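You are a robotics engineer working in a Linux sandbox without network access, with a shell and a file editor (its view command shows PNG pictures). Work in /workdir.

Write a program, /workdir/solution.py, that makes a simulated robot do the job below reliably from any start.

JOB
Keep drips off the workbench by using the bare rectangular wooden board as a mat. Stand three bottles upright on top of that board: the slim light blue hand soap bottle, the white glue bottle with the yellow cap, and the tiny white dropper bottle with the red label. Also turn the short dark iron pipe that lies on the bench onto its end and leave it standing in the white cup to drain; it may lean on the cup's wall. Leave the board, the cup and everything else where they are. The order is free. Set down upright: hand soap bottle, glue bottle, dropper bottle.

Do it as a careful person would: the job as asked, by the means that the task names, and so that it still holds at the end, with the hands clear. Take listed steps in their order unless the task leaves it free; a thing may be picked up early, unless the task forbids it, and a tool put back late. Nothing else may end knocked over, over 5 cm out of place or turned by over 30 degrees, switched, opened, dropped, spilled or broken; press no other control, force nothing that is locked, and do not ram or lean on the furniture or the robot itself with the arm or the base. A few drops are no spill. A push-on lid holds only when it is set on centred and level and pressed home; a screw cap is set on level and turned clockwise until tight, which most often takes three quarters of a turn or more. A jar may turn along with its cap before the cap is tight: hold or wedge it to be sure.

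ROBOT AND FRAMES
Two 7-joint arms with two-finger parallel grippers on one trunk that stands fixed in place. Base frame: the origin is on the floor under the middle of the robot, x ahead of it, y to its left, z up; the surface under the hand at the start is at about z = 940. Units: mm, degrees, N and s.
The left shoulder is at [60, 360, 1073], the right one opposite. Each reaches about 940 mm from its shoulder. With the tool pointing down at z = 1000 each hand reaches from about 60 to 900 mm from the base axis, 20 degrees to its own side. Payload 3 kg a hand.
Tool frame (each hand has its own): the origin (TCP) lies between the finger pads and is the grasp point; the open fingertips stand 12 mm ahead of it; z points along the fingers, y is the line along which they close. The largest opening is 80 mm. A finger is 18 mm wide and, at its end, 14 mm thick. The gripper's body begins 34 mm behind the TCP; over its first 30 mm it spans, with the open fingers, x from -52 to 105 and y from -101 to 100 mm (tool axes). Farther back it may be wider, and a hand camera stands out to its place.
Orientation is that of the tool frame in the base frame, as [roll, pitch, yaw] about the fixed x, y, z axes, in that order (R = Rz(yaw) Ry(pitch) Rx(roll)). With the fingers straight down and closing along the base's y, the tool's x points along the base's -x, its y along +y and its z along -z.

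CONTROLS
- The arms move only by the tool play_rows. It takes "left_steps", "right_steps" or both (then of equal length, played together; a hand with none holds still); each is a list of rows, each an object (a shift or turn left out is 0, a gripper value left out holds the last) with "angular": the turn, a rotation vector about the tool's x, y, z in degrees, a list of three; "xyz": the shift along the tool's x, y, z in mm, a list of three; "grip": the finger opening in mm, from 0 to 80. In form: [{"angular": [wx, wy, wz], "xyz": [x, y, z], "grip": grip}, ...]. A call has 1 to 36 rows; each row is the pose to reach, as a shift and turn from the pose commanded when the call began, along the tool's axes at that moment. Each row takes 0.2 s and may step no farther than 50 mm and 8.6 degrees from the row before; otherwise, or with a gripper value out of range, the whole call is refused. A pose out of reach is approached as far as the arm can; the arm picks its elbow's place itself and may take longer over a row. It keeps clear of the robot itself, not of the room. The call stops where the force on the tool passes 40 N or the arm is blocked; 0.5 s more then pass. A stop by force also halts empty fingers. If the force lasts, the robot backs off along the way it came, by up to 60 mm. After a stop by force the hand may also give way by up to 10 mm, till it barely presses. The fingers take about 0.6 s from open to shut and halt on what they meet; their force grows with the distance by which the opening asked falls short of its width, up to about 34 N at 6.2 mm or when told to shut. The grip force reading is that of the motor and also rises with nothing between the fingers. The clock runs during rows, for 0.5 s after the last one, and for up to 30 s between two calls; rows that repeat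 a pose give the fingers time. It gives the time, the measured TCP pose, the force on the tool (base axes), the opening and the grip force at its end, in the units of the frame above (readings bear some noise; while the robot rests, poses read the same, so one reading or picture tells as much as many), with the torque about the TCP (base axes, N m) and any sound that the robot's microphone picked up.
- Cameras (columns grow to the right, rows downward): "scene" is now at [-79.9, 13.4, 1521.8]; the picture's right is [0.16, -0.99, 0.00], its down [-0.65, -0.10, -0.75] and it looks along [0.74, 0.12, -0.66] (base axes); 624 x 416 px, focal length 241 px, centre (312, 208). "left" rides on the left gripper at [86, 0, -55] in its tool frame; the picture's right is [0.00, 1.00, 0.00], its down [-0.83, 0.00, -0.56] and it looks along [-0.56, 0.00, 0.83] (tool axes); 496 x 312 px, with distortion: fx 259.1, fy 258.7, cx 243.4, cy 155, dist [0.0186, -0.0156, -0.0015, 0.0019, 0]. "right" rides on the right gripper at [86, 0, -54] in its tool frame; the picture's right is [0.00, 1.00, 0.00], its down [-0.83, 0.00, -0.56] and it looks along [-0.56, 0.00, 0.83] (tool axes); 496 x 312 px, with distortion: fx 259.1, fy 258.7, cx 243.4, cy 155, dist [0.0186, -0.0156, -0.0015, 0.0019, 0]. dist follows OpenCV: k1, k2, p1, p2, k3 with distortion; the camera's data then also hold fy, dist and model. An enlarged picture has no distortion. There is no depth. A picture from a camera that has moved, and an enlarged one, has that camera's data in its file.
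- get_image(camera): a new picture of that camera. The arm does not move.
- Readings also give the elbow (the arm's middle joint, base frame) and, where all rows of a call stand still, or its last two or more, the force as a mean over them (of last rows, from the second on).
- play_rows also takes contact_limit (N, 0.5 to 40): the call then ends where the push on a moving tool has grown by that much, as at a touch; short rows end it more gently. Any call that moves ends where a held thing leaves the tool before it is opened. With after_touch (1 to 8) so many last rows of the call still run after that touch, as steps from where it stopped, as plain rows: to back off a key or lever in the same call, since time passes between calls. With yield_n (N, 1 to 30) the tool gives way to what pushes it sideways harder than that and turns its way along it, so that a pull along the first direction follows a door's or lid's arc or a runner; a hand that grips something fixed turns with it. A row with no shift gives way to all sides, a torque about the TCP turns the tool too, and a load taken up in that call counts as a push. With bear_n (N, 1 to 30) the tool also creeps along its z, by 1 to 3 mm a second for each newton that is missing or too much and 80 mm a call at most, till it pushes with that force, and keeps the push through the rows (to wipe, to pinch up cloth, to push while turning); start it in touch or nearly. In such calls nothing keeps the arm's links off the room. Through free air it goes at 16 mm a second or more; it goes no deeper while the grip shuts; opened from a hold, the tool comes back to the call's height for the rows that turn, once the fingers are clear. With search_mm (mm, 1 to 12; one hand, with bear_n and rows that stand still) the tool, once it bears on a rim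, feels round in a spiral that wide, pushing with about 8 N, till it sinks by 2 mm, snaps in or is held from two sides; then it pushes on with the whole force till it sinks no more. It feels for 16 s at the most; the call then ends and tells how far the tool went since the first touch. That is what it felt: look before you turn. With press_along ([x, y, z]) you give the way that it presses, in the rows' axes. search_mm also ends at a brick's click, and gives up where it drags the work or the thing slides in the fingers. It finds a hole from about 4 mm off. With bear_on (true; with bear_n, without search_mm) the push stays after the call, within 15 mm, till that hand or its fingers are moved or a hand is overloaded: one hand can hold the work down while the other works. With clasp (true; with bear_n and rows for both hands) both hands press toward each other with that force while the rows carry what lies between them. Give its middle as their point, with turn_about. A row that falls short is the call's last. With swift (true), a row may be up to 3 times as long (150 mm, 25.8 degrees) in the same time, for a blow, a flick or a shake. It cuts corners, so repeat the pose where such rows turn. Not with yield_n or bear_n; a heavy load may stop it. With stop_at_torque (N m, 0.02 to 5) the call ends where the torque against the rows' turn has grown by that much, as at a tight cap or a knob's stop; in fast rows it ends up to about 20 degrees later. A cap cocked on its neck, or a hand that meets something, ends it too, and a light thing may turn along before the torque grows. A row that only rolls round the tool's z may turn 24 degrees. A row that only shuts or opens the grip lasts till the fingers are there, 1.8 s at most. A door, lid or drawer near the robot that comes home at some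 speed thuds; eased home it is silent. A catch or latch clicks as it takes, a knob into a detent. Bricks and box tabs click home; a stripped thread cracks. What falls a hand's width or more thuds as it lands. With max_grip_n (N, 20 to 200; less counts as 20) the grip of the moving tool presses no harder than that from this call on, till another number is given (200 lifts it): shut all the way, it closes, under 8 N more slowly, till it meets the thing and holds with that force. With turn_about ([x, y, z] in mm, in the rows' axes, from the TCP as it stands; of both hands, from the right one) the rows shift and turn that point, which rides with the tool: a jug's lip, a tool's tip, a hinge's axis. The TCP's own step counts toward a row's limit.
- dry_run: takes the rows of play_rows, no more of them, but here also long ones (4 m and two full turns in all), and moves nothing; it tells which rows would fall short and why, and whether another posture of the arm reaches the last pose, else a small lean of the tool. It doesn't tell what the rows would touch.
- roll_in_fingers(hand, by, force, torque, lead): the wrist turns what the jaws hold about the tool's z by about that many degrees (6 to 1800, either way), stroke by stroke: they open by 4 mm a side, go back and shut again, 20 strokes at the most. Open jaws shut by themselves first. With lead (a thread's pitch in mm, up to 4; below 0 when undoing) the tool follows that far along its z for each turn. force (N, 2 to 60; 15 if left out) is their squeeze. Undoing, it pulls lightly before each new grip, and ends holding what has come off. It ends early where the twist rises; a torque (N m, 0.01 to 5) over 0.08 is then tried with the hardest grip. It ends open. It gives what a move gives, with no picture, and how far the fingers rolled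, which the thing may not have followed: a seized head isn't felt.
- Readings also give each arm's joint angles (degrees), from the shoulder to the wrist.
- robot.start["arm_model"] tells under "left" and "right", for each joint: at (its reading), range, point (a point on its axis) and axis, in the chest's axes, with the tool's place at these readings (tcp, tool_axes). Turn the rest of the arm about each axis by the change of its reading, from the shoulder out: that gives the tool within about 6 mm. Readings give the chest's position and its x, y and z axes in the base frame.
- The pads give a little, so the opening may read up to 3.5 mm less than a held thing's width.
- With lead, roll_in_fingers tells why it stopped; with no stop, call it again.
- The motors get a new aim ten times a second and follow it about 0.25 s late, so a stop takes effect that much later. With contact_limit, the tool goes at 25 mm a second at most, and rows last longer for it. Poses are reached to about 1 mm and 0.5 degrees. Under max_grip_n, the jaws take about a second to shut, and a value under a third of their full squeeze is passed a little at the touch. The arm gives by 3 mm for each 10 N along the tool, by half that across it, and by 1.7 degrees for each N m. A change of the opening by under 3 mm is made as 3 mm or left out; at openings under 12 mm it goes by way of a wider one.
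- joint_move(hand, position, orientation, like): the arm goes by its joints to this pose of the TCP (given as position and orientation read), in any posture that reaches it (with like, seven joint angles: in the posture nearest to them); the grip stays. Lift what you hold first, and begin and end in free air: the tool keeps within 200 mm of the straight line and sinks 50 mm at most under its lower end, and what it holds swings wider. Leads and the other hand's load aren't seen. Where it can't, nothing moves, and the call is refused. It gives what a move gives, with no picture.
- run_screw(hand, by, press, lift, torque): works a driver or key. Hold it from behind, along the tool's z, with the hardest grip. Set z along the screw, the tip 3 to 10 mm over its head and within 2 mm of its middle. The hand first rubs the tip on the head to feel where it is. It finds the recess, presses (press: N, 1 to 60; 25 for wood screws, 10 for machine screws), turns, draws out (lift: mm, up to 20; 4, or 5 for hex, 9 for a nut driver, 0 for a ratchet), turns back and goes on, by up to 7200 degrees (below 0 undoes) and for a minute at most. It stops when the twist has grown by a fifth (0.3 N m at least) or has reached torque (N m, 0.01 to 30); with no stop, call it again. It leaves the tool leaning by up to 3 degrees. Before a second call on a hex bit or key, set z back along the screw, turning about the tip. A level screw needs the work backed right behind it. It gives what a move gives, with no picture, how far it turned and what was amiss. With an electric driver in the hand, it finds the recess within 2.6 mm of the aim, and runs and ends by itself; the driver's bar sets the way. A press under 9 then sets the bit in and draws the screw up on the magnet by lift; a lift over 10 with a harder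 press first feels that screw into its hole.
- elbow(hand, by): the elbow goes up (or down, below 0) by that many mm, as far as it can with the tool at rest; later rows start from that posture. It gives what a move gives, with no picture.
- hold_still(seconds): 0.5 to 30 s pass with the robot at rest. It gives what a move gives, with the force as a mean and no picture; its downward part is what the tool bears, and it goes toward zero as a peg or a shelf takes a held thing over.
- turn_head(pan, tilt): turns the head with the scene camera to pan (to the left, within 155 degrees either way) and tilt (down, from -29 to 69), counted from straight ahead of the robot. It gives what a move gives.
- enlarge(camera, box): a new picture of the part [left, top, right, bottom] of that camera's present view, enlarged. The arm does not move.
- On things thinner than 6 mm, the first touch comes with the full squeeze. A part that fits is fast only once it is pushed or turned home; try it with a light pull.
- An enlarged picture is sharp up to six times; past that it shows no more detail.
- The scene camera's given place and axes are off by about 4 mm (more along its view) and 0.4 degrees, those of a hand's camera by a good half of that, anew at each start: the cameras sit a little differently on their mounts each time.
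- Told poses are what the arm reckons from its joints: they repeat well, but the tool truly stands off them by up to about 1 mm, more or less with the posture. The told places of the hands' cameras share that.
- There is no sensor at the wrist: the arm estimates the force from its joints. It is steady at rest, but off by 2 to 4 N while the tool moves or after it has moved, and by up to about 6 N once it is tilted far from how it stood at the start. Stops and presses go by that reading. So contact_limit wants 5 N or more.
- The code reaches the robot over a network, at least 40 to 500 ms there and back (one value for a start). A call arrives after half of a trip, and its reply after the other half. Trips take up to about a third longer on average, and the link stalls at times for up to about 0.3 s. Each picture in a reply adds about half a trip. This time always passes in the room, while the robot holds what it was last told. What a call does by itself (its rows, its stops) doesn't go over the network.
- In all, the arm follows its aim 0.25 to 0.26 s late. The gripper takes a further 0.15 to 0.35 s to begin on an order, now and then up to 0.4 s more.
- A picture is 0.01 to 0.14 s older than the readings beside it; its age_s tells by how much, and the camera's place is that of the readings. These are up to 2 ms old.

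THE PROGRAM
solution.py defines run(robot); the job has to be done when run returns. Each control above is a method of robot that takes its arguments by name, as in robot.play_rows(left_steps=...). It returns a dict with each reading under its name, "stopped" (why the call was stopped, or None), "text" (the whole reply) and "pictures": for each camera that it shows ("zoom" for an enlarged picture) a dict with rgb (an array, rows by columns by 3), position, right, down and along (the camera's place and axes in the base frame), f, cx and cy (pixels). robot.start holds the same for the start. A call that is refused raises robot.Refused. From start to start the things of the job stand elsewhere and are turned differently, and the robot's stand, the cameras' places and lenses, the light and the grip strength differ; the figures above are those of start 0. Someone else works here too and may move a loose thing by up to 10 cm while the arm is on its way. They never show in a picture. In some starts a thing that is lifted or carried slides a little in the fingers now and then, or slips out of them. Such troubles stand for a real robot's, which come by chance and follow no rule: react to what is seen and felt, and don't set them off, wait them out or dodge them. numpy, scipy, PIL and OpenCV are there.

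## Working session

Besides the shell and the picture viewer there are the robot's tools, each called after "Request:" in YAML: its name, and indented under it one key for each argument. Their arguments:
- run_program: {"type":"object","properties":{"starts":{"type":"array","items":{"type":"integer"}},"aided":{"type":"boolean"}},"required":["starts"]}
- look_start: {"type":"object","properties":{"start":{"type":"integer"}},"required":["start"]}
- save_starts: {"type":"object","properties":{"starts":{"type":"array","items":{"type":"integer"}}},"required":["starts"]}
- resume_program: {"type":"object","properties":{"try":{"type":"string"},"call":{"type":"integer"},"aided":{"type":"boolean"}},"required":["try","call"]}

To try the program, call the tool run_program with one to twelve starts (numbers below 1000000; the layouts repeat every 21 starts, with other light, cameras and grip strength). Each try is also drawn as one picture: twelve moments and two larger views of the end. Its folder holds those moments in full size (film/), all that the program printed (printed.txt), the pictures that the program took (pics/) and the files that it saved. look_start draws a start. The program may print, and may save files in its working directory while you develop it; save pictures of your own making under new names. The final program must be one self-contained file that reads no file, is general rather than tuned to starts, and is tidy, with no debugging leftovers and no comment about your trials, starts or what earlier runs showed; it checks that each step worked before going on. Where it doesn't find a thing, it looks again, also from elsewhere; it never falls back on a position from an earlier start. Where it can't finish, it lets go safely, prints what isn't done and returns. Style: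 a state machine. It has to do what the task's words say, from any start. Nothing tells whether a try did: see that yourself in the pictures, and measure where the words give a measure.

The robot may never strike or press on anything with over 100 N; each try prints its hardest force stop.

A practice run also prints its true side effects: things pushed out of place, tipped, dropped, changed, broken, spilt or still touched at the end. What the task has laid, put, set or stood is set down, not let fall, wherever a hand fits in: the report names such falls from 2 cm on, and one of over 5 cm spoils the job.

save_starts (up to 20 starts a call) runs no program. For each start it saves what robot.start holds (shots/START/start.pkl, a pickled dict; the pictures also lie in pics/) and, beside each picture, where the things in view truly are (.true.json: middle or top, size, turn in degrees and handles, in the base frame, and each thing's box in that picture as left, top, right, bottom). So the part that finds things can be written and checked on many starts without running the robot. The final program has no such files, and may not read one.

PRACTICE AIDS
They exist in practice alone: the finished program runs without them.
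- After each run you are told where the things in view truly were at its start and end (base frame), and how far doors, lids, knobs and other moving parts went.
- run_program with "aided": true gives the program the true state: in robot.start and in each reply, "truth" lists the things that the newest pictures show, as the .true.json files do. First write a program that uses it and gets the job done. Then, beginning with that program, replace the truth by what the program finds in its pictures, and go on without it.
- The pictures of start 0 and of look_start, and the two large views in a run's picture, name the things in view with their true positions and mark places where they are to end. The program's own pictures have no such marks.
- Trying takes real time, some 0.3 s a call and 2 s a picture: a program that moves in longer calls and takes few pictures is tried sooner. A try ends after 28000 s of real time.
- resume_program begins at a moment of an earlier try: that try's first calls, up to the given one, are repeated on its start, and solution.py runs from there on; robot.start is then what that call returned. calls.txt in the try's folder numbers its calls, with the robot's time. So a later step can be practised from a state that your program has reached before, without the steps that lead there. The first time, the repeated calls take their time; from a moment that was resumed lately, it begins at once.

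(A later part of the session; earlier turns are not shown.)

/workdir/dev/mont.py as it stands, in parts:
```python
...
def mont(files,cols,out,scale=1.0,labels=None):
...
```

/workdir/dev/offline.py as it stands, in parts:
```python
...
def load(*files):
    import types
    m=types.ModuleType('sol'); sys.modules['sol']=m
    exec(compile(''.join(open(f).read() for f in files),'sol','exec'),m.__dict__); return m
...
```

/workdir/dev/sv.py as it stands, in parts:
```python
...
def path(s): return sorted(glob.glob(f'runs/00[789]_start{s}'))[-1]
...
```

Request:
run_program:
  starts: [120,121,122,123,124,125,126,138]

```text
start 120: the program ran to its end; ended at 765 s after 415 calls; force stops 0; side effects: none; picture: runs/028_start120/film.png
truly, at the start (base frame, mm): hand cleaner bottle middle [850.0, 302.0, 1035.0], turned 123.0 degrees; sample board middle [647.0, -55.0, 959.0], turned 66.0 degrees; wood glue bottle middle [720.0, -408.0, 1025.0], turned 152.0 degrees; water test dropper bottle middle [812.0, 126.0, 985.0], turned -51.0 degrees; iron pipe nipple middle [657.0, 248.0, 953.0], turned 115.0 degrees; mixing cup middle [604.0, -262.0, 988.0], turned 65.0 degrees; shop rag middle [714.0, 434.0, 960.0], its own corners [[648.0, 512.0, 943.0], [635.0, 406.0, 947.0], [715.0, 327.0, 947.0], [781.0, 483.0, 943.0]], 39% lying open
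truly, at the end (base frame, mm): hand cleaner bottle middle [701.0, -13.0, 1073.0], turned 97.0 degrees; sample board middle [647.0, -55.0, 959.0], turned 66.0 degrees; wood glue bottle middle [653.0, -125.0, 1063.0], turned 156.0 degrees; water test dropper bottle middle [645.0, 10.0, 1023.0], turned -49.0 degrees; iron pipe nipple middle [604.0, -262.0, 994.0], turned 177.0 degrees; mixing cup middle [604.0, -262.0, 988.0], turned 65.0 degrees; shop rag middle [714.0, 434.0, 960.0], its own corners [[648.0, 512.0, 943.0], [635.0, 406.0, 947.0], [715.0, 327.0, 947.0], [781.0, 483.0, 943.0]], 39% lying open; screwdriver middle [600.0, 582.0, 953.0], turned -86.0 degrees; torch gas knob middle [904.0, 493.0, 1225.0], turned to 0.0 degrees (shut 0.0, open 120.0)
truly, parts that move: torch gas knob turns from 0 (shut) to 120 (open) degrees: 0 at the start, 0 to 0 on the way, 0 at the end
Done.

start 121: the program ran to its end; ended at 599 s after 362 calls; force stops 0; side effects: none; picture: runs/028_start121/film.png
truly, at the start (base frame, mm): hand cleaner bottle middle [841.0, 242.0, 1035.0], turned 57.0 degrees; sample board middle [643.0, -20.0, 959.0], turned 5.0 degrees; wood glue bottle middle [735.0, -168.0, 1025.0], turned 147.0 degrees; water test dropper bottle middle [699.0, 340.0, 985.0], turned 101.0 degrees; iron pipe nipple middle [667.0, 207.0, 953.0], turned 88.0 degrees; mixing cup middle [692.0, -413.0, 988.0], turned 121.0 degrees; torch gas knob middle [904.0, 543.0, 1225.0], turned to 0.0 degrees (shut 0.0, open 120.0)
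truly, at the end (base frame, mm): hand cleaner bottle middle [703.0, 15.0, 1073.0], turned -32.0 degrees; sample board middle [643.0, -20.0, 959.0], turned 5.0 degrees; wood glue bottle middle [705.0, -48.0, 1063.0], turned 147.0 degrees; water test dropper bottle middle [585.0, 3.0, 1023.0], turned 101.0 degrees; iron pipe nipple middle [692.0, -412.0, 994.0], turned 111.0 degrees; mixing cup middle [692.0, -413.0, 988.0], turned 121.0 degrees; shop rag middle [714.0, 484.0, 960.0], its own corners [[648.0, 562.0, 943.0], [635.0, 456.0, 947.0], [715.0, 377.0, 947.0], [781.0, 533.0, 943.0]], 39% lying open
truly, parts that move: torch gas knob turns from 0 (shut) to 120 (open) degrees: 0 at the start, 0 to 0 on the way, 0 at the end; heater hot valve turns from 0 (shut) to 90 (open) degrees: 90 at the start, 90 to 90 on the way, 90 at the end; heater cold valve turns from 0 (shut) to 90 (open) degrees: 90 at the start, 90 to 90 on the way, 90 at the end
Done.

start 122: the program ran to its end; ended at 989 s after 530 calls; force stops 0; side effects: none; picture: runs/028_start122/film.png
truly, at the start (base frame, mm): hand cleaner bottle middle [827.0, 194.0, 1035.0], turned -12.0 degrees; sample board middle [698.0, -51.0, 959.0], turned -98.0 degrees; wood glue bottle middle [804.0, -524.0, 1025.0], turned 90.0 degrees; water test dropper bottle middle [631.0, 216.0, 985.0], turned 0.0 degrees; iron pipe nipple middle [846.0, 76.0, 953.0], turned 163.0 degrees; mixing cup middle [701.0, -491.0, 988.0], turned 22.0 degrees; shop rag middle [764.0, 384.0, 960.0], its own corners [[698.0, 462.0, 943.0], [685.0, 356.0, 947.0], [765.0, 277.0, 947.0], [831.0, 433.0, 943.0]], 39% lying open; leak finder can middle [880.0, 430.0, 1025.0], turned -100.0 degrees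; cutting oil can middle [860.0, 471.0, 1030.0], turned -80.0 degrees
truly, at the end (base frame, mm): hand cleaner bottle middle [655.0, -105.0, 1073.0], turned -21.0 degrees; sample board middle [698.0, -51.0, 959.0], turned -98.0 degrees; wood glue bottle middle [741.0, 2.0, 1063.0], turned 106.0 degrees; water test dropper bottle middle [678.0, 11.0, 1023.0], turned 30.0 degrees; iron pipe nipple middle [701.0, -489.0, 994.0], turned -143.0 degrees; mixing cup middle [701.0, -491.0, 988.0], turned 22.0 degrees; screwdriver middle [650.0, 532.0, 953.0], turned -86.0 degrees; shop rag middle [764.0, 384.0, 960.0], its own corners [[698.0, 462.0, 943.0], [685.0, 356.0, 947.0], [765.0, 277.0, 947.0], [831.0, 433.0, 943.0]], 39% lying open; torch gas knob middle [954.0, 443.0, 1225.0], turned to 0.0 degrees (shut 0.0, open 120.0); cutting oil can middle [860.0, 471.0, 1030.0], turned -80.0 degrees; combination wrench middle [740.0, 550.0, 944.0], turned -70.0 degrees
truly, parts that move: torch igniter button slides from 0 (shut) to 4 (open) mm: -0 at the start, -0 to -0 on the way, -0 at the end; torch gas knob turns from 0 (shut) to 120 (open) degrees: 0 at the start, 0 to 0 on the way, 0 at the end
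carry: stopped in row 9 (left hand): the held thing left the tool; the commanded pose is now the measured one
carry: stopped in row 11 (left hand): the held thing left the tool; the commanded pose is now the measured one
Done.

start 123: the program ran to its end; ended at 796 s after 407 calls; force stops 0; side effects: none; picture: runs/028_start123/film.png
truly, at the start (base frame, mm): hand cleaner bottle middle [713.0, 265.0, 1035.0], turned 79.0 degrees; sample board middle [660.0, -78.0, 959.0], turned -128.0 degrees; wood glue bottle middle [774.0, -408.0, 1025.0], turned -95.0 degrees; water test dropper bottle middle [767.0, 170.0, 985.0], turned 89.0 degrees; iron pipe nipple middle [616.0, 119.0, 953.0], turned -16.0 degrees; mixing cup middle [653.0, -267.0, 988.0], turned 171.0 degrees; primer spray can middle [915.0, -288.0, 1035.0], turned -90.0 degrees; fuse pack middle [851.0, -244.0, 982.0], turned -90.0 degrees; iron tee middle [853.0, -363.0, 951.0], turned -70.0 degrees
truly, at the end (base frame, mm): hand cleaner bottle middle [722.0, -47.0, 1073.0], turned 79.0 degrees; sample board middle [660.0, -78.0, 959.0], turned -128.0 degrees; wood glue bottle middle [651.0, -143.0, 1063.0], turned -50.0 degrees; water test dropper bottle middle [675.0, -14.0, 1023.0], turned 89.0 degrees; iron pipe nipple middle [651.0, -267.0, 994.0], turned 19.0 degrees; mixing cup middle [653.0, -267.0, 988.0], turned 171.0 degrees; shop rag middle [714.0, 434.0, 960.0], its own corners [[648.0, 512.0, 943.0], [635.0, 406.0, 947.0], [715.0, 327.0, 947.0], [781.0, 482.0, 943.0]], 39% lying open; screwdriver middle [600.0, 582.0, 953.0], turned -86.0 degrees; torch gas knob middle [904.0, 492.0, 1225.0], turned to 0.0 degrees (shut 0.0, open 120.0); cutting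 oil can middle [810.0, 521.0, 1030.0], turned -80.0 degrees
truly, parts that move: torch gas knob turns from 0 (shut) to 120 (open) degrees: 0 at the start, 0 to 0 on the way, 0 at the end
align: the iron pipe is not where it was
Done.

start 124: the program ran to its end; ended at 660 s after 361 calls; force stops 0; side effects: none; picture: runs/028_start124/film.png
truly, at the start (base frame, mm): hand cleaner bottle middle [595.0, 281.0, 1035.0], turned -20.0 degrees; sample board middle [510.0, -55.0, 959.0], turned 149.0 degrees; wood glue bottle middle [630.0, -249.0, 1025.0], turned 121.0 degrees; water test dropper bottle middle [570.0, 158.0, 985.0], turned 2.0 degrees; iron pipe nipple middle [668.0, 282.0, 953.0], turned 121.0 degrees; mixing cup middle [522.0, -307.0, 988.0], turned -65.0 degrees; primer spray can middle [765.0, -238.0, 1035.0], turned -90.0 degrees; fuse pack middle [701.0, -194.0, 982.0], turned -90.0 degrees; linseed oil bottle middle [820.0, -306.0, 1050.0], turned -90.0 degrees; green tape roll middle [820.0, 90.0, 1199.0], turned -90.0 degrees; iron tee middle [703.0, -313.0, 951.0], turned -70.0 degrees; drain auger box middle [701.0, -36.0, 982.0], turned -90.0 degrees; spa filter box middle [820.0, 180.0, 1057.0], turned -90.0 degrees; fire starter box middle [714.0, -514.0, 1045.0], turned -90.0 degrees; torch igniter button middle [761.0, 542.0, 1270.0], slid to -0.0 (shut 0.0, open 4.0); torch gas knob middle [754.0, 542.0, 1225.0], turned to 0.0 degrees (shut 0.0, open 120.0)
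truly, at the end (base frame, mm): hand cleaner bottle middle [578.0, -58.0, 1073.0], turned -21.0 degrees; sample board middle [510.0, -55.0, 959.0], turned 149.0 degrees; wood glue bottle middle [498.0, -84.0, 1063.0], turned 120.0 degrees; water test dropper bottle middle [477.0, 2.0, 1023.0], turned 2.0 degrees; iron pipe nipple middle [522.0, -306.0, 994.0], turned -178.0 degrees; mixing cup middle [522.0, -307.0, 988.0], turned -65.0 degrees; shop rag middle [564.0, 484.0, 960.0], its own corners [[498.0, 562.0, 943.0], [485.0, 456.0, 947.0], [565.0, 377.0, 947.0], [631.0, 532.0, 943.0]], 39% lying open; torch gas knob middle [754.0, 542.0, 1225.0], turned to 0.0 degrees (shut 0.0, open 120.0); torch igniter button middle [761.0, 542.0, 1270.0], slid to -0.0 (shut 0.0, open 4.0); cutting oil can middle [660.0, 571.0, 1030.0], turned -80.0 degrees; leak finder can middle [680.0, 530.0, 1025.0], turned -100.0 degrees; screwdriver middle [450.0, 632.0, 953.0], turned -86.0 degrees
truly, parts that move: torch igniter button slides from 0 (shut) to 4 (open) mm: -0 at the start, -0 to -0 on the way, -0 at the end; torch gas knob turns from 0 (shut) to 120 (open) degrees: 0 at the start, 0 to 0 on the way, 0 at the end
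Done.

start 125: the program ran to its end; ended at 766 s after 477 calls; force stops 0; side effects: none; picture: runs/028_start125/film.png
truly, at the start (base frame, mm): hand cleaner bottle middle [849.0, 162.0, 1035.0], turned -148.0 degrees; sample board middle [719.0, -119.0, 959.0], turned -23.0 degrees; wood glue bottle middle [759.0, -330.0, 1025.0], turned 86.0 degrees; water test dropper bottle middle [855.0, 40.0, 985.0], turned 159.0 degrees; iron pipe nipple middle [657.0, 113.0, 953.0], turned 152.0 degrees; mixing cup middle [649.0, -283.0, 988.0], turned -87.0 degrees
truly, at the end (base frame, mm): hand cleaner bottle middle [676.0, -68.0, 1073.0], turned -151.0 degrees; sample board middle [719.0, -119.0, 959.0], turned -23.0 degrees; wood glue bottle middle [762.0, -173.0, 1063.0], turned 86.0 degrees; water test dropper bottle middle [653.0, -125.0, 1023.0], turned -112.0 degrees; iron pipe nipple middle [649.0, -283.0, 994.0], turned 113.0 degrees; mixing cup middle [649.0, -283.0, 988.0], turned -87.0 degrees; screwdriver middle [650.0, 532.0, 953.0], turned -86.0 degrees; shop rag middle [764.0, 384.0, 960.0], its own corners [[698.0, 462.0, 943.0], [685.0, 356.0, 947.0], [765.0, 277.0, 947.0], [831.0, 433.0, 943.0]], 39% lying open; torch gas knob middle [954.0, 443.0, 1225.0], turned to 0.0 degrees (shut 0.0, open 120.0); cutting oil can middle [860.0, 471.0, 1030.0], turned -80.0 degrees; combination wrench middle [740.0, 550.0, 944.0], turned -70.0 degrees
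truly, parts that move: torch gas knob turns from 0 (shut) to 120 (open) degrees: 0 at the start, 0 to 0 on the way, 0 at the end; torch igniter button slides from 0 (shut) to 4 (open) mm: -0 at the start, -0 to -0 on the way, -0 at the end; heater hot valve turns from 0 (shut) to 90 (open) degrees: 90 at the start, 90 to 90 on the way, 90 at the end; heater cold valve turns from 0 (shut) to 90 (open) degrees: 90 at the start, 90 to 90 on the way, 90 at the end
carry: stopped in row 6 (left hand): the held thing left the tool; the commanded pose is now the measured one
carry: stopped in row 8 (left hand): the held thing left the tool; the commanded pose is now the measured one
Done.

start 126: the program ran to its end; ended at 680 s after 358 calls; force stops 0; side effects: none; picture: runs/028_start126/film.png
truly, at the start (base frame, mm): hand cleaner bottle middle [812.0, 152.0, 1035.0], turned 1.0 degrees; sample board middle [650.0, -29.0, 959.0], turned -178.0 degrees; wood glue bottle middle [549.0, -276.0, 1025.0], turned 130.0 degrees; water test dropper bottle middle [597.0, 151.0, 985.0], turned 48.0 degrees; iron pipe nipple middle [674.0, 279.0, 953.0], turned -121.0 degrees; mixing cup middle [657.0, -300.0, 988.0], turned 4.0 degrees; green tape roll middle [920.0, 90.0, 1199.0], turned -90.0 degrees; spa filter box middle [920.0, 180.0, 1057.0], turned -90.0 degrees; torch gas knob middle [854.0, 542.0, 1225.0], turned to 0.0 degrees (shut 0.0, open 120.0); shop rag middle [664.0, 484.0, 960.0], its own corners [[598.0, 562.0, 943.0], [585.0, 456.0, 947.0], [665.0, 377.0, 947.0], [731.0, 532.0, 943.0]], 39% lying open; fuse pack middle [801.0, -194.0, 982.0], turned -90.0 degrees; primer spray can middle [865.0, -238.0, 1035.0], turned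 -90.0 degrees; leak finder can middle [780.0, 530.0, 1025.0], turned -100.0 degrees
truly, at the end (base frame, mm): hand cleaner bottle middle [592.0, -59.0, 1073.0], turned 1.0 degrees; sample board middle [650.0, -29.0, 959.0], turned -178.0 degrees; wood glue bottle middle [711.0, -57.0, 1063.0], turned 130.0 degrees; water test dropper bottle middle [588.0, 1.0, 1023.0], turned 47.0 degrees; iron pipe nipple middle [654.0, -300.0, 994.0], turned -166.0 degrees; mixing cup middle [657.0, -300.0, 988.0], turned 4.0 degrees; shop rag middle [664.0, 484.0, 960.0], its own corners [[598.0, 562.0, 943.0], [585.0, 456.0, 947.0], [665.0, 377.0, 947.0], [731.0, 532.0, 943.0]], 39% lying open; torch gas knob middle [854.0, 542.0, 1225.0], turned to 0.0 degrees (shut 0.0, open 120.0); torch igniter button middle [861.0, 542.0, 1270.0], slid to -0.0 (shut 0.0, open 4.0); cutting oil can middle [760.0, 571.0, 1030.0], turned -80.0 degrees; screwdriver middle [550.0, 632.0, 953.0], turned -86.0 degrees
truly, parts that move: torch gas knob turns from 0 (shut) to 120 (open) degrees: 0 at the start, 0 to 0 on the way, 0 at the end; torch igniter button slides from 0 (shut) to 4 (open) mm: -0 at the start, -0 to -0 on the way, -0 at the end; heater cold valve turns from 0 (shut) to 90 (open) degrees: 90 at the start, 90 to 90 on the way, 90 at the end
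Done.

start 138: the program ran to its end; ended at 902 s after 535 calls; force stops 0; side effects: none; picture: runs/028_start138/film.png
truly, at the start (base frame, mm): hand cleaner bottle middle [375.0, 298.0, 1035.0], turned -124.0 degrees; sample board middle [363.0, 29.0, 959.0], turned -100.0 degrees; wood glue bottle middle [419.0, -392.0, 1025.0], turned 88.0 degrees; water test dropper bottle middle [449.0, 313.0, 985.0], turned -120.0 degrees; iron pipe nipple middle [437.0, 223.0, 953.0], turned -151.0 degrees; mixing cup middle [271.0, -209.0, 988.0], turned -109.0 degrees; green tape roll middle [620.0, 90.0, 1199.0], turned -90.0 degrees; spa filter box middle [620.0, 180.0, 1057.0], turned -90.0 degrees; torch igniter button middle [561.0, 542.0, 1270.0], slid to -0.0 (shut 0.0, open 4.0); torch gas knob middle [554.0, 542.0, 1225.0], turned to 0.0 degrees (shut 0.0, open 120.0); water heater cord middle [796.0, 127.0, 1312.0]; laser level middle [590.0, 453.0, 1025.0], turned -90.0 degrees; primer spray can middle [565.0, -238.0, 1035.0], turned -90.0 degrees; level mount middle [673.0, 407.0, 990.0], turned -90.0 degrees; propane torch middle [580.0, 550.0, 1186.0], turned -90.0 degrees; fuse pack middle [501.0, -193.0, 982.0], turned -90.0 degrees
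truly, at the end (base frame, mm): hand cleaner bottle middle [382.0, -34.0, 1073.0], turned -124.0 degrees; sample board middle [363.0, 29.0, 959.0], turned -100.0 degrees; wood glue bottle middle [405.0, 82.0, 1063.0], turned -2.0 degrees; water test dropper bottle middle [339.0, 92.0, 1023.0], turned -152.0 degrees; iron pipe nipple middle [268.0, -208.0, 994.0], turned -52.0 degrees; mixing cup middle [271.0, -208.0, 988.0], turned -109.0 degrees; torch gas knob middle [554.0, 542.0, 1225.0], turned to 0.0 degrees (shut 0.0, open 120.0); leak finder can middle [480.0, 530.0, 1025.0], turned -100.0 degrees; cutting oil can middle [460.0, 571.0, 1030.0], turned -80.0 degrees; fire starter box middle [514.0, -514.0, 1045.0], turned -90.0 degrees; propane torch middle [580.0, 550.0, 1186.0], turned -90.0 degrees; shop rag middle [364.0, 484.0, 960.0], its own corners [[298.0, 562.0, 943.0], [285.0, 456.0, 947.0], [365.0, 377.0, 947.0], [431.0, 532.0, 943.0]], 39% lying open; fire starter block middle [535.0, -513.0, 1004.0], turned -90.0 degrees; laser level middle [590.0, 453.0, 1025.0], turned -90.0 degrees; emery cloth pack middle [500.0, 638.0, 1025.0], turned -90.0 degrees; fire starter block middle [536.0, -582.0, 1004.0], turned -89.0 degrees
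truly, parts that move: torch igniter button slides from 0 (shut) to 4 (open) mm: -0 at the start, -0 to -0 on the way, -0 at the end; torch gas knob turns from 0 (shut) to 120 (open) degrees: 0 at the start, 0 to 0 on the way, 0 at the end
lift: stopped in row 2 (left hand): the held thing left the tool; the commanded pose is now the measured one
Done.
```

```bash
cd /workdir; python3 - <<'E'
import json,glob,os,cv2,numpy as np,sys
sys.path.insert(0,'dev'); from mont import mont
ims=[];lab=[]
for run in ('026_start107','027_start116','028_start122','028_start125'):
    n=0
    for f in sorted(glob.glob(f'runs/{run}/pics/*_left.json')):
        d=json.load(open(f))
        if d['position'][2]<1290 and n<4: n+=1; ims.append(cv2.imread(f[:-4]+'png')); lab.append(run[9:]+' '+os.path.basename(f)[:3])
    ims+=[ims[-1]*0]*(4-n); lab+=['']*(4-n)
mont(ims,4,'dev/m1.png',0.75,labels=lab)
E
```

```text
(no output)
```

View /workdir/dev/m1.png

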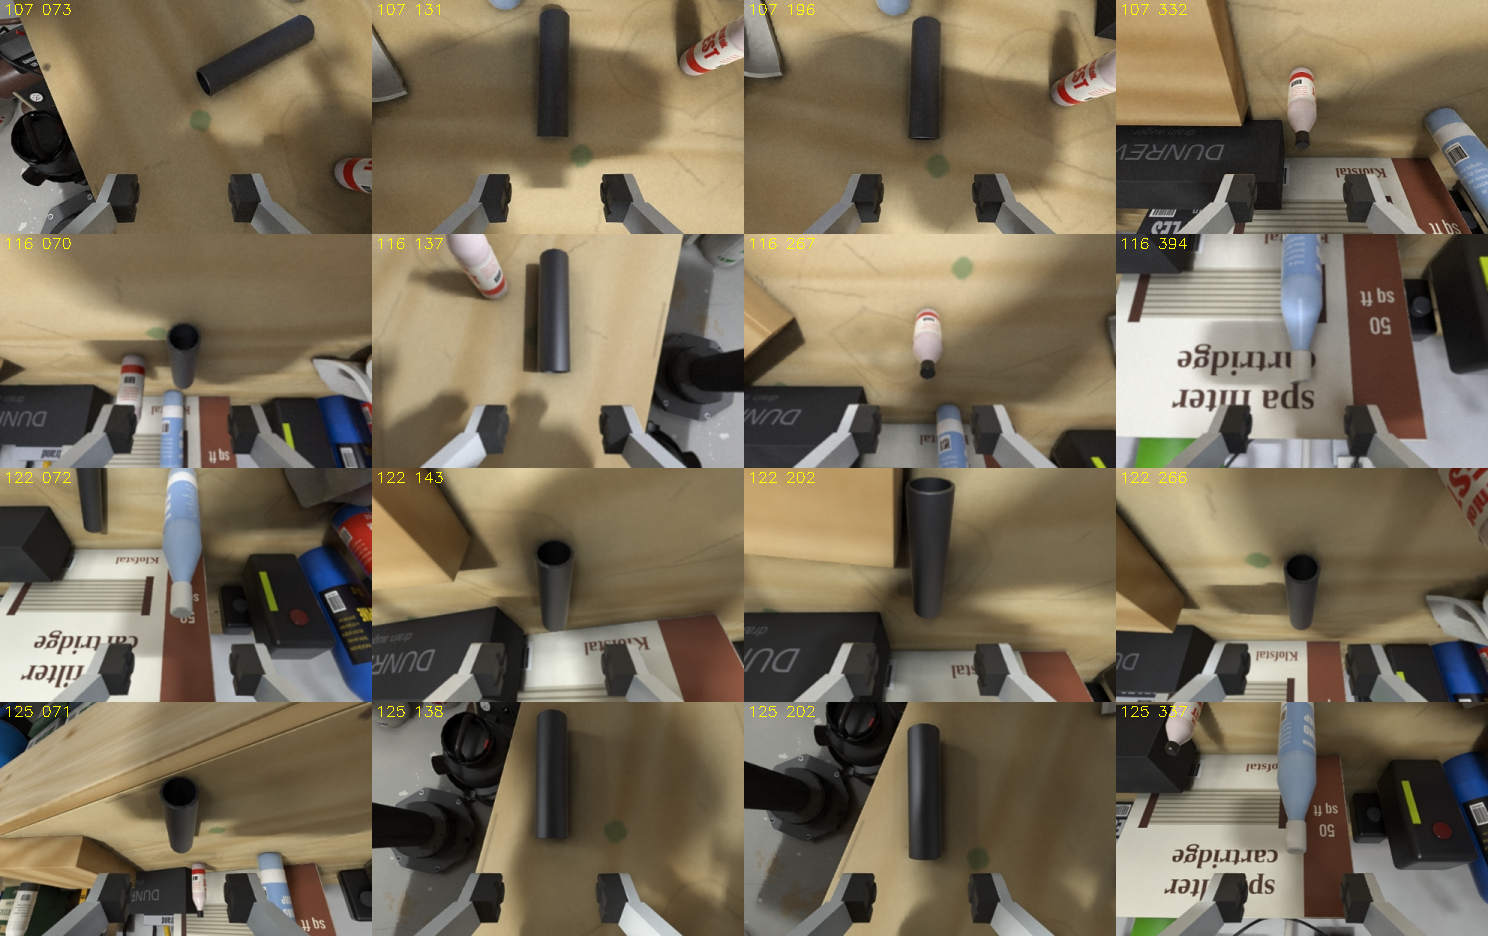

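Request:
run_program:
  starts: [127,128,129,130,131,132,133,134]

```text
start 127: the program ran to its end; ended at 589 s after 361 calls; force stops 0; side effects: none; picture: runs/029_start127/film.png
truly, at the start (base frame, mm): hand cleaner bottle middle [721.0, 295.0, 1035.0], turned -96.0 degrees; sample board middle [659.0, -101.0, 959.0], turned 157.0 degrees; wood glue bottle middle [759.0, -320.0, 1025.0], turned -158.0 degrees; water test dropper bottle middle [735.0, 144.0, 985.0], turned 97.0 degrees; iron pipe nipple middle [797.0, 234.0, 953.0], turned 84.0 degrees; mixing cup middle [632.0, -364.0, 988.0], turned -99.0 degrees; fuse pack middle [851.0, -243.0, 982.0], turned -90.0 degrees; primer spray can middle [915.0, -288.0, 1035.0], turned -90.0 degrees
truly, at the end (base frame, mm): hand cleaner bottle middle [594.0, -107.0, 1073.0], turned -96.0 degrees; sample board middle [659.0, -101.0, 959.0], turned 157.0 degrees; wood glue bottle middle [702.0, -151.0, 1063.0], turned -158.0 degrees; water test dropper bottle middle [619.0, -48.0, 1023.0], turned 98.0 degrees; iron pipe nipple middle [631.0, -364.0, 994.0], turned 145.0 degrees; mixing cup middle [632.0, -364.0, 988.0], turned -99.0 degrees; shop rag middle [714.0, 434.0, 960.0], its own corners [[648.0, 512.0, 943.0], [635.0, 406.0, 947.0], [715.0, 327.0, 947.0], [781.0, 483.0, 943.0]], 39% lying open; screwdriver middle [600.0, 582.0, 953.0], turned -86.0 degrees; torch gas knob middle [904.0, 493.0, 1225.0], turned to 0.0 degrees (shut 0.0, open 120.0); cutting oil can middle [810.0, 521.0, 1030.0], turned -80.0 degrees
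truly, parts that move: torch gas knob turns from 0 (shut) to 120 (open) degrees: 0 at the start, 0 to 0 on the way, 0 at the end
Done.

start 128: the program ran to its end; ended at 615 s after 361 calls; force stops 0; side effects: none; picture: runs/029_start128/film.png
truly, at the start (base frame, mm): hand cleaner bottle middle [812.0, 250.0, 1035.0], turned -141.0 degrees; sample board middle [719.0, -79.0, 959.0], turned 89.0 degrees; wood glue bottle middle [608.0, -138.0, 1025.0], turned 52.0 degrees; water test dropper bottle middle [753.0, 81.0, 985.0], turned 174.0 degrees; iron pipe nipple middle [672.0, 214.0, 953.0], turned -117.0 degrees; mixing cup middle [709.0, -371.0, 988.0], turned -36.0 degrees
truly, at the end (base frame, mm): hand cleaner bottle middle [749.0, -18.0, 1073.0], turned -172.0 degrees; sample board middle [719.0, -79.0, 959.0], turned 89.0 degrees; wood glue bottle middle [747.0, -140.0, 1063.0], turned 53.0 degrees; water test dropper bottle middle [688.0, -17.0, 1023.0], turned -171.0 degrees; iron pipe nipple middle [708.0, -370.0, 994.0], turned 63.0 degrees; mixing cup middle [709.0, -371.0, 988.0], turned -36.0 degrees; shop rag middle [714.0, 434.0, 960.0], its own corners [[648.0, 512.0, 943.0], [635.0, 406.0, 947.0], [715.0, 327.0, 947.0], [781.0, 482.0, 943.0]], 39% lying open; screwdriver middle [600.0, 582.0, 953.0], turned -86.0 degrees; torch gas knob middle [904.0, 492.0, 1225.0], turned to 0.0 degrees (shut 0.0, open 120.0); cutting oil can middle [810.0, 521.0, 1030.0], turned -80.0 degrees; leak finder can middle [830.0, 480.0, 1025.0], turned -100.0 degrees
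truly, parts that move: torch gas knob turns from 0 (shut) to 120 (open) degrees: 0 at the start, 0 to 0 on the way, 0 at the end; heater cold valve turns from 0 (shut) to 90 (open) degrees: 90 at the start, 90 to 90 on the way, 90 at the end
Done.

start 129: the program ran to its end; ended at 726 s after 414 calls; force stops 0; side effects: none; picture: runs/029_start129/film.png
truly, at the start (base frame, mm): hand cleaner bottle middle [810.0, 242.0, 1035.0], turned 15.0 degrees; sample board middle [713.0, -63.0, 959.0], turned 99.0 degrees; wood glue bottle middle [758.0, -355.0, 1025.0], turned -77.0 degrees; water test dropper bottle middle [754.0, 100.0, 985.0], turned -78.0 degrees; iron pipe nipple middle [571.0, 66.0, 953.0], turned -92.0 degrees; mixing cup middle [662.0, -376.0, 988.0], turned -172.0 degrees; shop rag middle [714.0, 434.0, 960.0], its own corners [[648.0, 512.0, 943.0], [635.0, 406.0, 947.0], [715.0, 327.0, 947.0], [781.0, 483.0, 943.0]], 39% lying open
truly, at the end (base frame, mm): hand cleaner bottle middle [734.0, -1.0, 1073.0], turned 6.0 degrees; sample board middle [713.0, -63.0, 959.0], turned 98.0 degrees; wood glue bottle middle [752.0, -118.0, 1063.0], turned -80.0 degrees; water test dropper bottle middle [679.0, -8.0, 1023.0], turned -68.0 degrees; iron pipe nipple middle [661.0, -373.0, 994.0], turned -133.0 degrees; mixing cup middle [662.0, -375.0, 988.0], turned -172.0 degrees; shop rag middle [714.0, 434.0, 960.0], its own corners [[648.0, 512.0, 943.0], [635.0, 406.0, 947.0], [715.0, 327.0, 947.0], [781.0, 483.0, 943.0]], 39% lying open; screwdriver middle [600.0, 582.0, 953.0], turned -86.0 degrees; torch gas knob middle [904.0, 493.0, 1225.0], turned to 0.0 degrees (shut 0.0, open 120.0); torch igniter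 button middle [911.0, 493.0, 1270.0], slid to -0.0 (shut 0.0, open 4.0); cutting oil can middle [810.0, 521.0, 1030.0], turned -80.0 degrees
truly, parts that move: torch gas knob turns from 0 (shut) to 120 (open) degrees: 0 at the start, 0 to 0 on the way, 0 at the end; heater hot valve turns from 0 (shut) to 90 (open) degrees: 90 at the start, 90 to 90 on the way, 90 at the end; heater cold valve turns from 0 (shut) to 90 (open) degrees: 90 at the start, 90 to 90 on the way, 90 at the end; torch igniter button slides from 0 (shut) to 4 (open) mm: -0 at the start, -0 to -0 on the way, -0 at the end
carry: stopped in row 7 (left hand): the held thing left the tool; the commanded pose is now the measured one
Done.

start 130: the program ran to its end; ended at 673 s after 373 calls; force stops 0; side effects: none; picture: runs/029_start130/film.png
truly, at the start (base frame, mm): hand cleaner bottle middle [934.0, 370.0, 1035.0], turned 179.0 degrees; sample board middle [699.0, -7.0, 959.0], turned 100.0 degrees; wood glue bottle middle [940.0, -89.0, 1025.0], turned 77.0 degrees; water test dropper bottle middle [698.0, 259.0, 985.0], turned 35.0 degrees; iron pipe nipple middle [816.0, 297.0, 953.0], turned 42.0 degrees; mixing cup middle [660.0, -401.0, 988.0], turned 143.0 degrees; green tape roll middle [970.0, 90.0, 1199.0], turned -90.0 degrees
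truly, at the end (base frame, mm): hand cleaner bottle middle [722.0, 56.0, 1073.0], turned 179.0 degrees; sample board middle [699.0, -7.0, 959.0], turned 100.0 degrees; wood glue bottle middle [746.0, -60.0, 1063.0], turned 92.0 degrees; water test dropper bottle middle [660.0, 46.0, 1023.0], turned 35.0 degrees; iron pipe nipple middle [658.0, -400.0, 994.0], turned 83.0 degrees; mixing cup middle [660.0, -401.0, 988.0], turned 143.0 degrees; shop rag middle [714.0, 484.0, 960.0], its own corners [[648.0, 562.0, 943.0], [635.0, 456.0, 947.0], [715.0, 377.0, 947.0], [781.0, 532.0, 943.0]], 39% lying open; torch gas knob middle [904.0, 542.0, 1225.0], turned to 0.0 degrees (shut 0.0, open 120.0)
truly, parts that move: torch gas knob turns from 0 (shut) to 120 (open) degrees: 0 at the start, 0 to 0 on the way, 0 at the end; heater hot valve turns from 0 (shut) to 90 (open) degrees: 90 at the start, 90 to 90 on the way, 90 at the end; heater cold valve turns from 0 (shut) to 90 (open) degrees: 90 at the start, 90 to 90 on the way, 90 at the end
Done.

start 131: the program ran to its end; ended at 1518 s after 920 calls; force stops 0; side effects: none; picture: runs/029_start131/film.png
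truly, at the start (base frame, mm): hand cleaner bottle middle [889.0, 273.0, 1035.0], turned 133.0 degrees; sample board middle [772.0, -56.0, 959.0], turned 86.0 degrees; wood glue bottle middle [812.0, -311.0, 1025.0], turned 169.0 degrees; water test dropper bottle middle [666.0, 150.0, 985.0], turned 38.0 degrees; iron pipe nipple middle [800.0, 276.0, 953.0], turned 23.0 degrees; mixing cup middle [675.0, -356.0, 988.0], turned -58.0 degrees
truly, at the end (base frame, mm): hand cleaner bottle middle [806.0, 4.0, 1073.0], turned 118.0 degrees; sample board middle [772.0, -56.0, 959.0], turned 86.0 degrees; wood glue bottle middle [802.0, -120.0, 1063.0], turned -105.0 degrees; water test dropper bottle middle [746.0, 7.0, 1023.0], turned 38.0 degrees; iron pipe nipple middle [676.0, -355.0, 994.0], turned 161.0 degrees; mixing cup middle [675.0, -356.0, 988.0], turned -58.0 degrees; shop rag middle [764.0, 434.0, 960.0], its own corners [[698.0, 512.0, 943.0], [685.0, 406.0, 947.0], [765.0, 327.0, 947.0], [831.0, 483.0, 943.0]], 39% lying open; screwdriver middle [650.0, 582.0, 953.0], turned -86.0 degrees; torch gas knob middle [954.0, 493.0, 1225.0], turned to 0.0 degrees (shut 0.0, open 120.0); cutting oil can middle [860.0, 521.0, 1030.0], turned -80.0 degrees
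truly, parts that move: torch gas knob turns from 0 (shut) to 120 (open) degrees: 0 at the start, 0 to 0 on the way, 0 at the end; torch igniter button slides from 0 (shut) to 4 (open) mm: -0 at the start, -0 to -0 on the way, -0 at the end; heater hot valve turns from 0 (shut) to 90 (open) degrees: 90 at the start, 90 to 90 on the way, 90 at the end; heater cold valve turns from 0 (shut) to 90 (open) degrees: 90 at the start, 90 to 90 on the way, 90 at the end
align: the iron pipe is not where it was
carry: stopped in row 7 (right hand): the held thing left the tool; the commanded pose is now the measured one
lift: stopped in row 5 (right hand): the held thing left the tool; the commanded pose is now the measured one
lower: the glue bottle is not in the fingers
lift: stopped in row 5 (right hand): the held thing left the tool; the commanded pose is now the measured one
lift: stopped in row 5 (right hand): the held thing left the tool; the commanded pose is now the measured one
Done.

start 132: the program ran to its end; ended at 904 s after 473 calls; force stops 0; side effects: none; picture: runs/029_start132/film.png
truly, at the start (base frame, mm): hand cleaner bottle middle [716.0, 253.0, 1035.0], turned -52.0 degrees; sample board middle [686.0, -43.0, 959.0], turned -124.0 degrees; wood glue bottle middle [610.0, -251.0, 1025.0], turned 118.0 degrees; water test dropper bottle middle [594.0, 270.0, 985.0], turned 167.0 degrees; iron pipe nipple middle [674.0, 170.0, 953.0], turned 22.0 degrees; mixing cup middle [678.0, -412.0, 988.0], turned -121.0 degrees; shop rag middle [714.0, 484.0, 960.0], its own corners [[648.0, 562.0, 943.0], [635.0, 456.0, 947.0], [715.0, 377.0, 947.0], [781.0, 532.0, 943.0]], 39% lying open; green tape roll middle [970.0, 90.0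, 1199.0], turned -90.0 degrees; fire starter box middle [864.0, -514.0, 1045.0], turned -90.0 degrees; primer spray can middle [915.0, -238.0, 1035.0], turned -90.0 degrees; torch gas knob middle [904.0, 542.0, 1225.0], turned to 0.0 degrees (shut 0.0, open 120.0); spa filter box middle [970.0, 180.0, 1057.0], turned -90.0 degrees; leak finder can middle [830.0, 530.0, 1025.0], turned -100.0 degrees; fuse pack middle [851.0, -194.0, 982.0], turned -90.0 degrees; iron tee middle [853.0, -313.0, 951.0], turned -70.0 degrees; cutting oil can middle [810.0, 571.0, 1030.0], turned -80.0 degrees
truly, at the end (base frame, mm): hand cleaner bottle middle [743.0, -14.0, 1073.0], turned -53.0 degrees; sample board middle [686.0, -43.0, 959.0], turned -124.0 degrees; wood glue bottle middle [681.0, -112.0, 1063.0], turned 117.0 degrees; water test dropper bottle middle [627.0, -78.0, 1023.0], turned 166.0 degrees; iron pipe nipple middle [676.0, -411.0, 994.0], turned 83.0 degrees; mixing cup middle [678.0, -412.0, 988.0], turned -121.0 degrees; shop rag middle [714.0, 484.0, 960.0], its own corners [[648.0, 562.0, 943.0], [635.0, 456.0, 947.0], [715.0, 377.0, 947.0], [781.0, 532.0, 943.0]], 39% lying open; torch gas knob middle [904.0, 542.0, 1225.0], turned to 0.0 degrees (shut 0.0, open 120.0); screwdriver middle [600.0, 632.0, 953.0], turned -86.0 degrees
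truly, parts that move: torch gas knob turns from 0 (shut) to 120 (open) degrees: 0 at the start, 0 to 0 on the way, 0 at the end
lift: stopped in row 5 (left hand): the held thing left the tool; the commanded pose is now the measured one
Done.

start 133: the program ran to its end; ended at 604 s after 360 calls; force stops 0; side effects: none; picture: runs/029_start133/film.png
truly, at the start (base frame, mm): hand cleaner bottle middle [775.0, 192.0, 1035.0], turned -174.0 degrees; sample board middle [693.0, -26.0, 959.0], turned 88.0 degrees; wood glue bottle middle [674.0, -437.0, 1025.0], turned -109.0 degrees; water test dropper bottle middle [824.0, 119.0, 985.0], turned -14.0 degrees; iron pipe nipple middle [746.0, 268.0, 953.0], turned 30.0 degrees; mixing cup middle [713.0, -297.0, 988.0], turned 65.0 degrees; torch gas knob middle [904.0, 493.0, 1225.0], turned to 0.0 degrees (shut 0.0, open 120.0); shop rag middle [714.0, 434.0, 960.0], its own corners [[648.0, 512.0, 943.0], [635.0, 406.0, 947.0], [715.0, 327.0, 947.0], [781.0, 483.0, 943.0]], 39% lying open; leak finder can middle [830.0, 480.0, 1025.0], turned -100.0 degrees; cutting oil can middle [810.0, 521.0, 1030.0], turned -80.0 degrees
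truly, at the end (base frame, mm): hand cleaner bottle middle [728.0, 32.0, 1073.0], turned 157.0 degrees; sample board middle [693.0, -26.0, 959.0], turned 88.0 degrees; wood glue bottle middle [726.0, -84.0, 1063.0], turned -111.0 degrees; water test dropper bottle middle [665.0, 35.0, 1023.0], turned -89.0 degrees; iron pipe nipple middle [713.0, -297.0, 994.0], turned 176.0 degrees; mixing cup middle [713.0, -297.0, 988.0], turned 65.0 degrees; shop rag middle [714.0, 434.0, 960.0], its own corners [[648.0, 512.0, 943.0], [635.0, 406.0, 947.0], [715.0, 327.0, 947.0], [781.0, 483.0, 943.0]], 39% lying open; screwdriver middle [600.0, 582.0, 953.0], turned -86.0 degrees; torch gas knob middle [904.0, 493.0, 1225.0], turned to 0.0 degrees (shut 0.0, open 120.0); torch igniter button middle [911.0, 493.0, 1270.0], slid to -0.0 (shut 0.0, open 4.0); cutting oil can middle [810.0, 521.0, 1030.0], turned -80.0 degrees
truly, parts that move: torch gas knob turns from 0 (shut) to 120 (open) degrees: 0 at the start, 0 to 0 on the way, 0 at the end; torch igniter button slides from 0 (shut) to 4 (open) mm: -0 at the start, -0 to -0 on the way, -0 at the end
Done.

start 134: the program ran to its end; ended at 644 s after 359 calls; force stops 0; side effects: none; picture: runs/029_start134/film.png
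truly, at the start (base frame, mm): hand cleaner bottle middle [741.0, 272.0, 1035.0], turned 39.0 degrees; sample board middle [675.0, -65.0, 959.0], turned -88.0 degrees; wood glue bottle middle [628.0, -381.0, 1025.0], turned 37.0 degrees; water test dropper bottle middle [835.0, 208.0, 985.0], turned -162.0 degrees; iron pipe nipple middle [672.0, 142.0, 953.0], turned -46.0 degrees; mixing cup middle [738.0, -287.0, 988.0], turned -146.0 degrees
truly, at the end (base frame, mm): hand cleaner bottle middle [709.0, -1.0, 1073.0], turned 5.0 degrees; sample board middle [675.0, -65.0, 959.0], turned -88.0 degrees; wood glue bottle middle [710.0, -122.0, 1063.0], turned 37.0 degrees; water test dropper bottle middle [644.0, -4.0, 1023.0], turned -162.0 degrees; iron pipe nipple middle [741.0, -287.0, 994.0], turned -71.0 degrees; mixing cup middle [738.0, -287.0, 988.0], turned -146.0 degrees; shop rag middle [714.0, 434.0, 960.0], its own corners [[648.0, 512.0, 943.0], [635.0, 406.0, 947.0], [715.0, 327.0, 947.0], [781.0, 483.0, 943.0]], 39% lying open; screwdriver middle [600.0, 582.0, 953.0], turned -86.0 degrees; torch gas knob middle [904.0, 493.0, 1225.0], turned to 0.0 degrees (shut 0.0, open 120.0); torch igniter button middle [911.0, 493.0, 1270.0], slid to -0.0 (shut 0.0, open 4.0)
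truly, parts that move: torch igniter button slides from 0 (shut) to 4 (open) mm: -0 at the start, -0 to -0 on the way, -0 at the end; torch gas knob turns from 0 (shut) to 120 (open) degrees: 0 at the start, 0 to 0 on the way, 0 at the end
Done.
```

```bash
cd /workdir; python3 - <<'E'
import json,glob,os,cv2,numpy as np,sys
sys.path.insert(0,'dev'); from mont import mont
ims=[];lab=[]
for f in sorted(glob.glob('runs/029_start131/pics/*.json'),key=lambda f:int(os.path.basename(f).split('_')[0])):
    d=json.load(open(f))
    if d['position'][2]<1290: ims.append(cv2.imread(f[:-4]+'png')); lab.append(os.path.basename(f)[:-5]); print(lab[-1],np.round(d['position']),np.round(d['along'],2))
mont(ims,4,'dev/m1.png',0.75,labels=lab)
E
```

```text
073_left [ 741.  249. 1105.] [ 0.17  0.07 -0.98]
130_left [ 585.  183. 1033.] [ 0.79  0.34 -0.51]
197_right [ 640.  -21. 1161.] [ 0.67  0.18 -0.72]
207_right [ 585. -385. 1188.] [ 0.67  0.19 -0.72]
266_left [ 557.  147. 1113.] [ 0.7  -0.   -0.72]
329_right [ 690. -314. 1173.] [ 0.81  0.   -0.58]
386_right [ 645. -260. 1076.] [ 0.58  0.26 -0.77]
448_right [ 561. -173. 1084.] [ 0.49 -0.28 -0.83]
509_right [ 561. -171. 1084.] [ 0.49 -0.28 -0.83]
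562_right [ 556. -173. 1084.] [ 0.49 -0.27 -0.83]
617_right [ 563. -176. 1076.] [ 0.56 -0.31 -0.77]
680_right [ 703. -143. 1085.] [ 0.28 -0.48 -0.83]
743_right [ 763. -318. 1084.] [-0.29  0.48 -0.83]
799_right [ 764. -317. 1084.] [-0.28  0.49 -0.82]
855_right [ 766. -314. 1084.] [-0.28  0.48 -0.83]
920_left [ 744.  270. 1146.] [ 0.96 -0.   -0.27]
```

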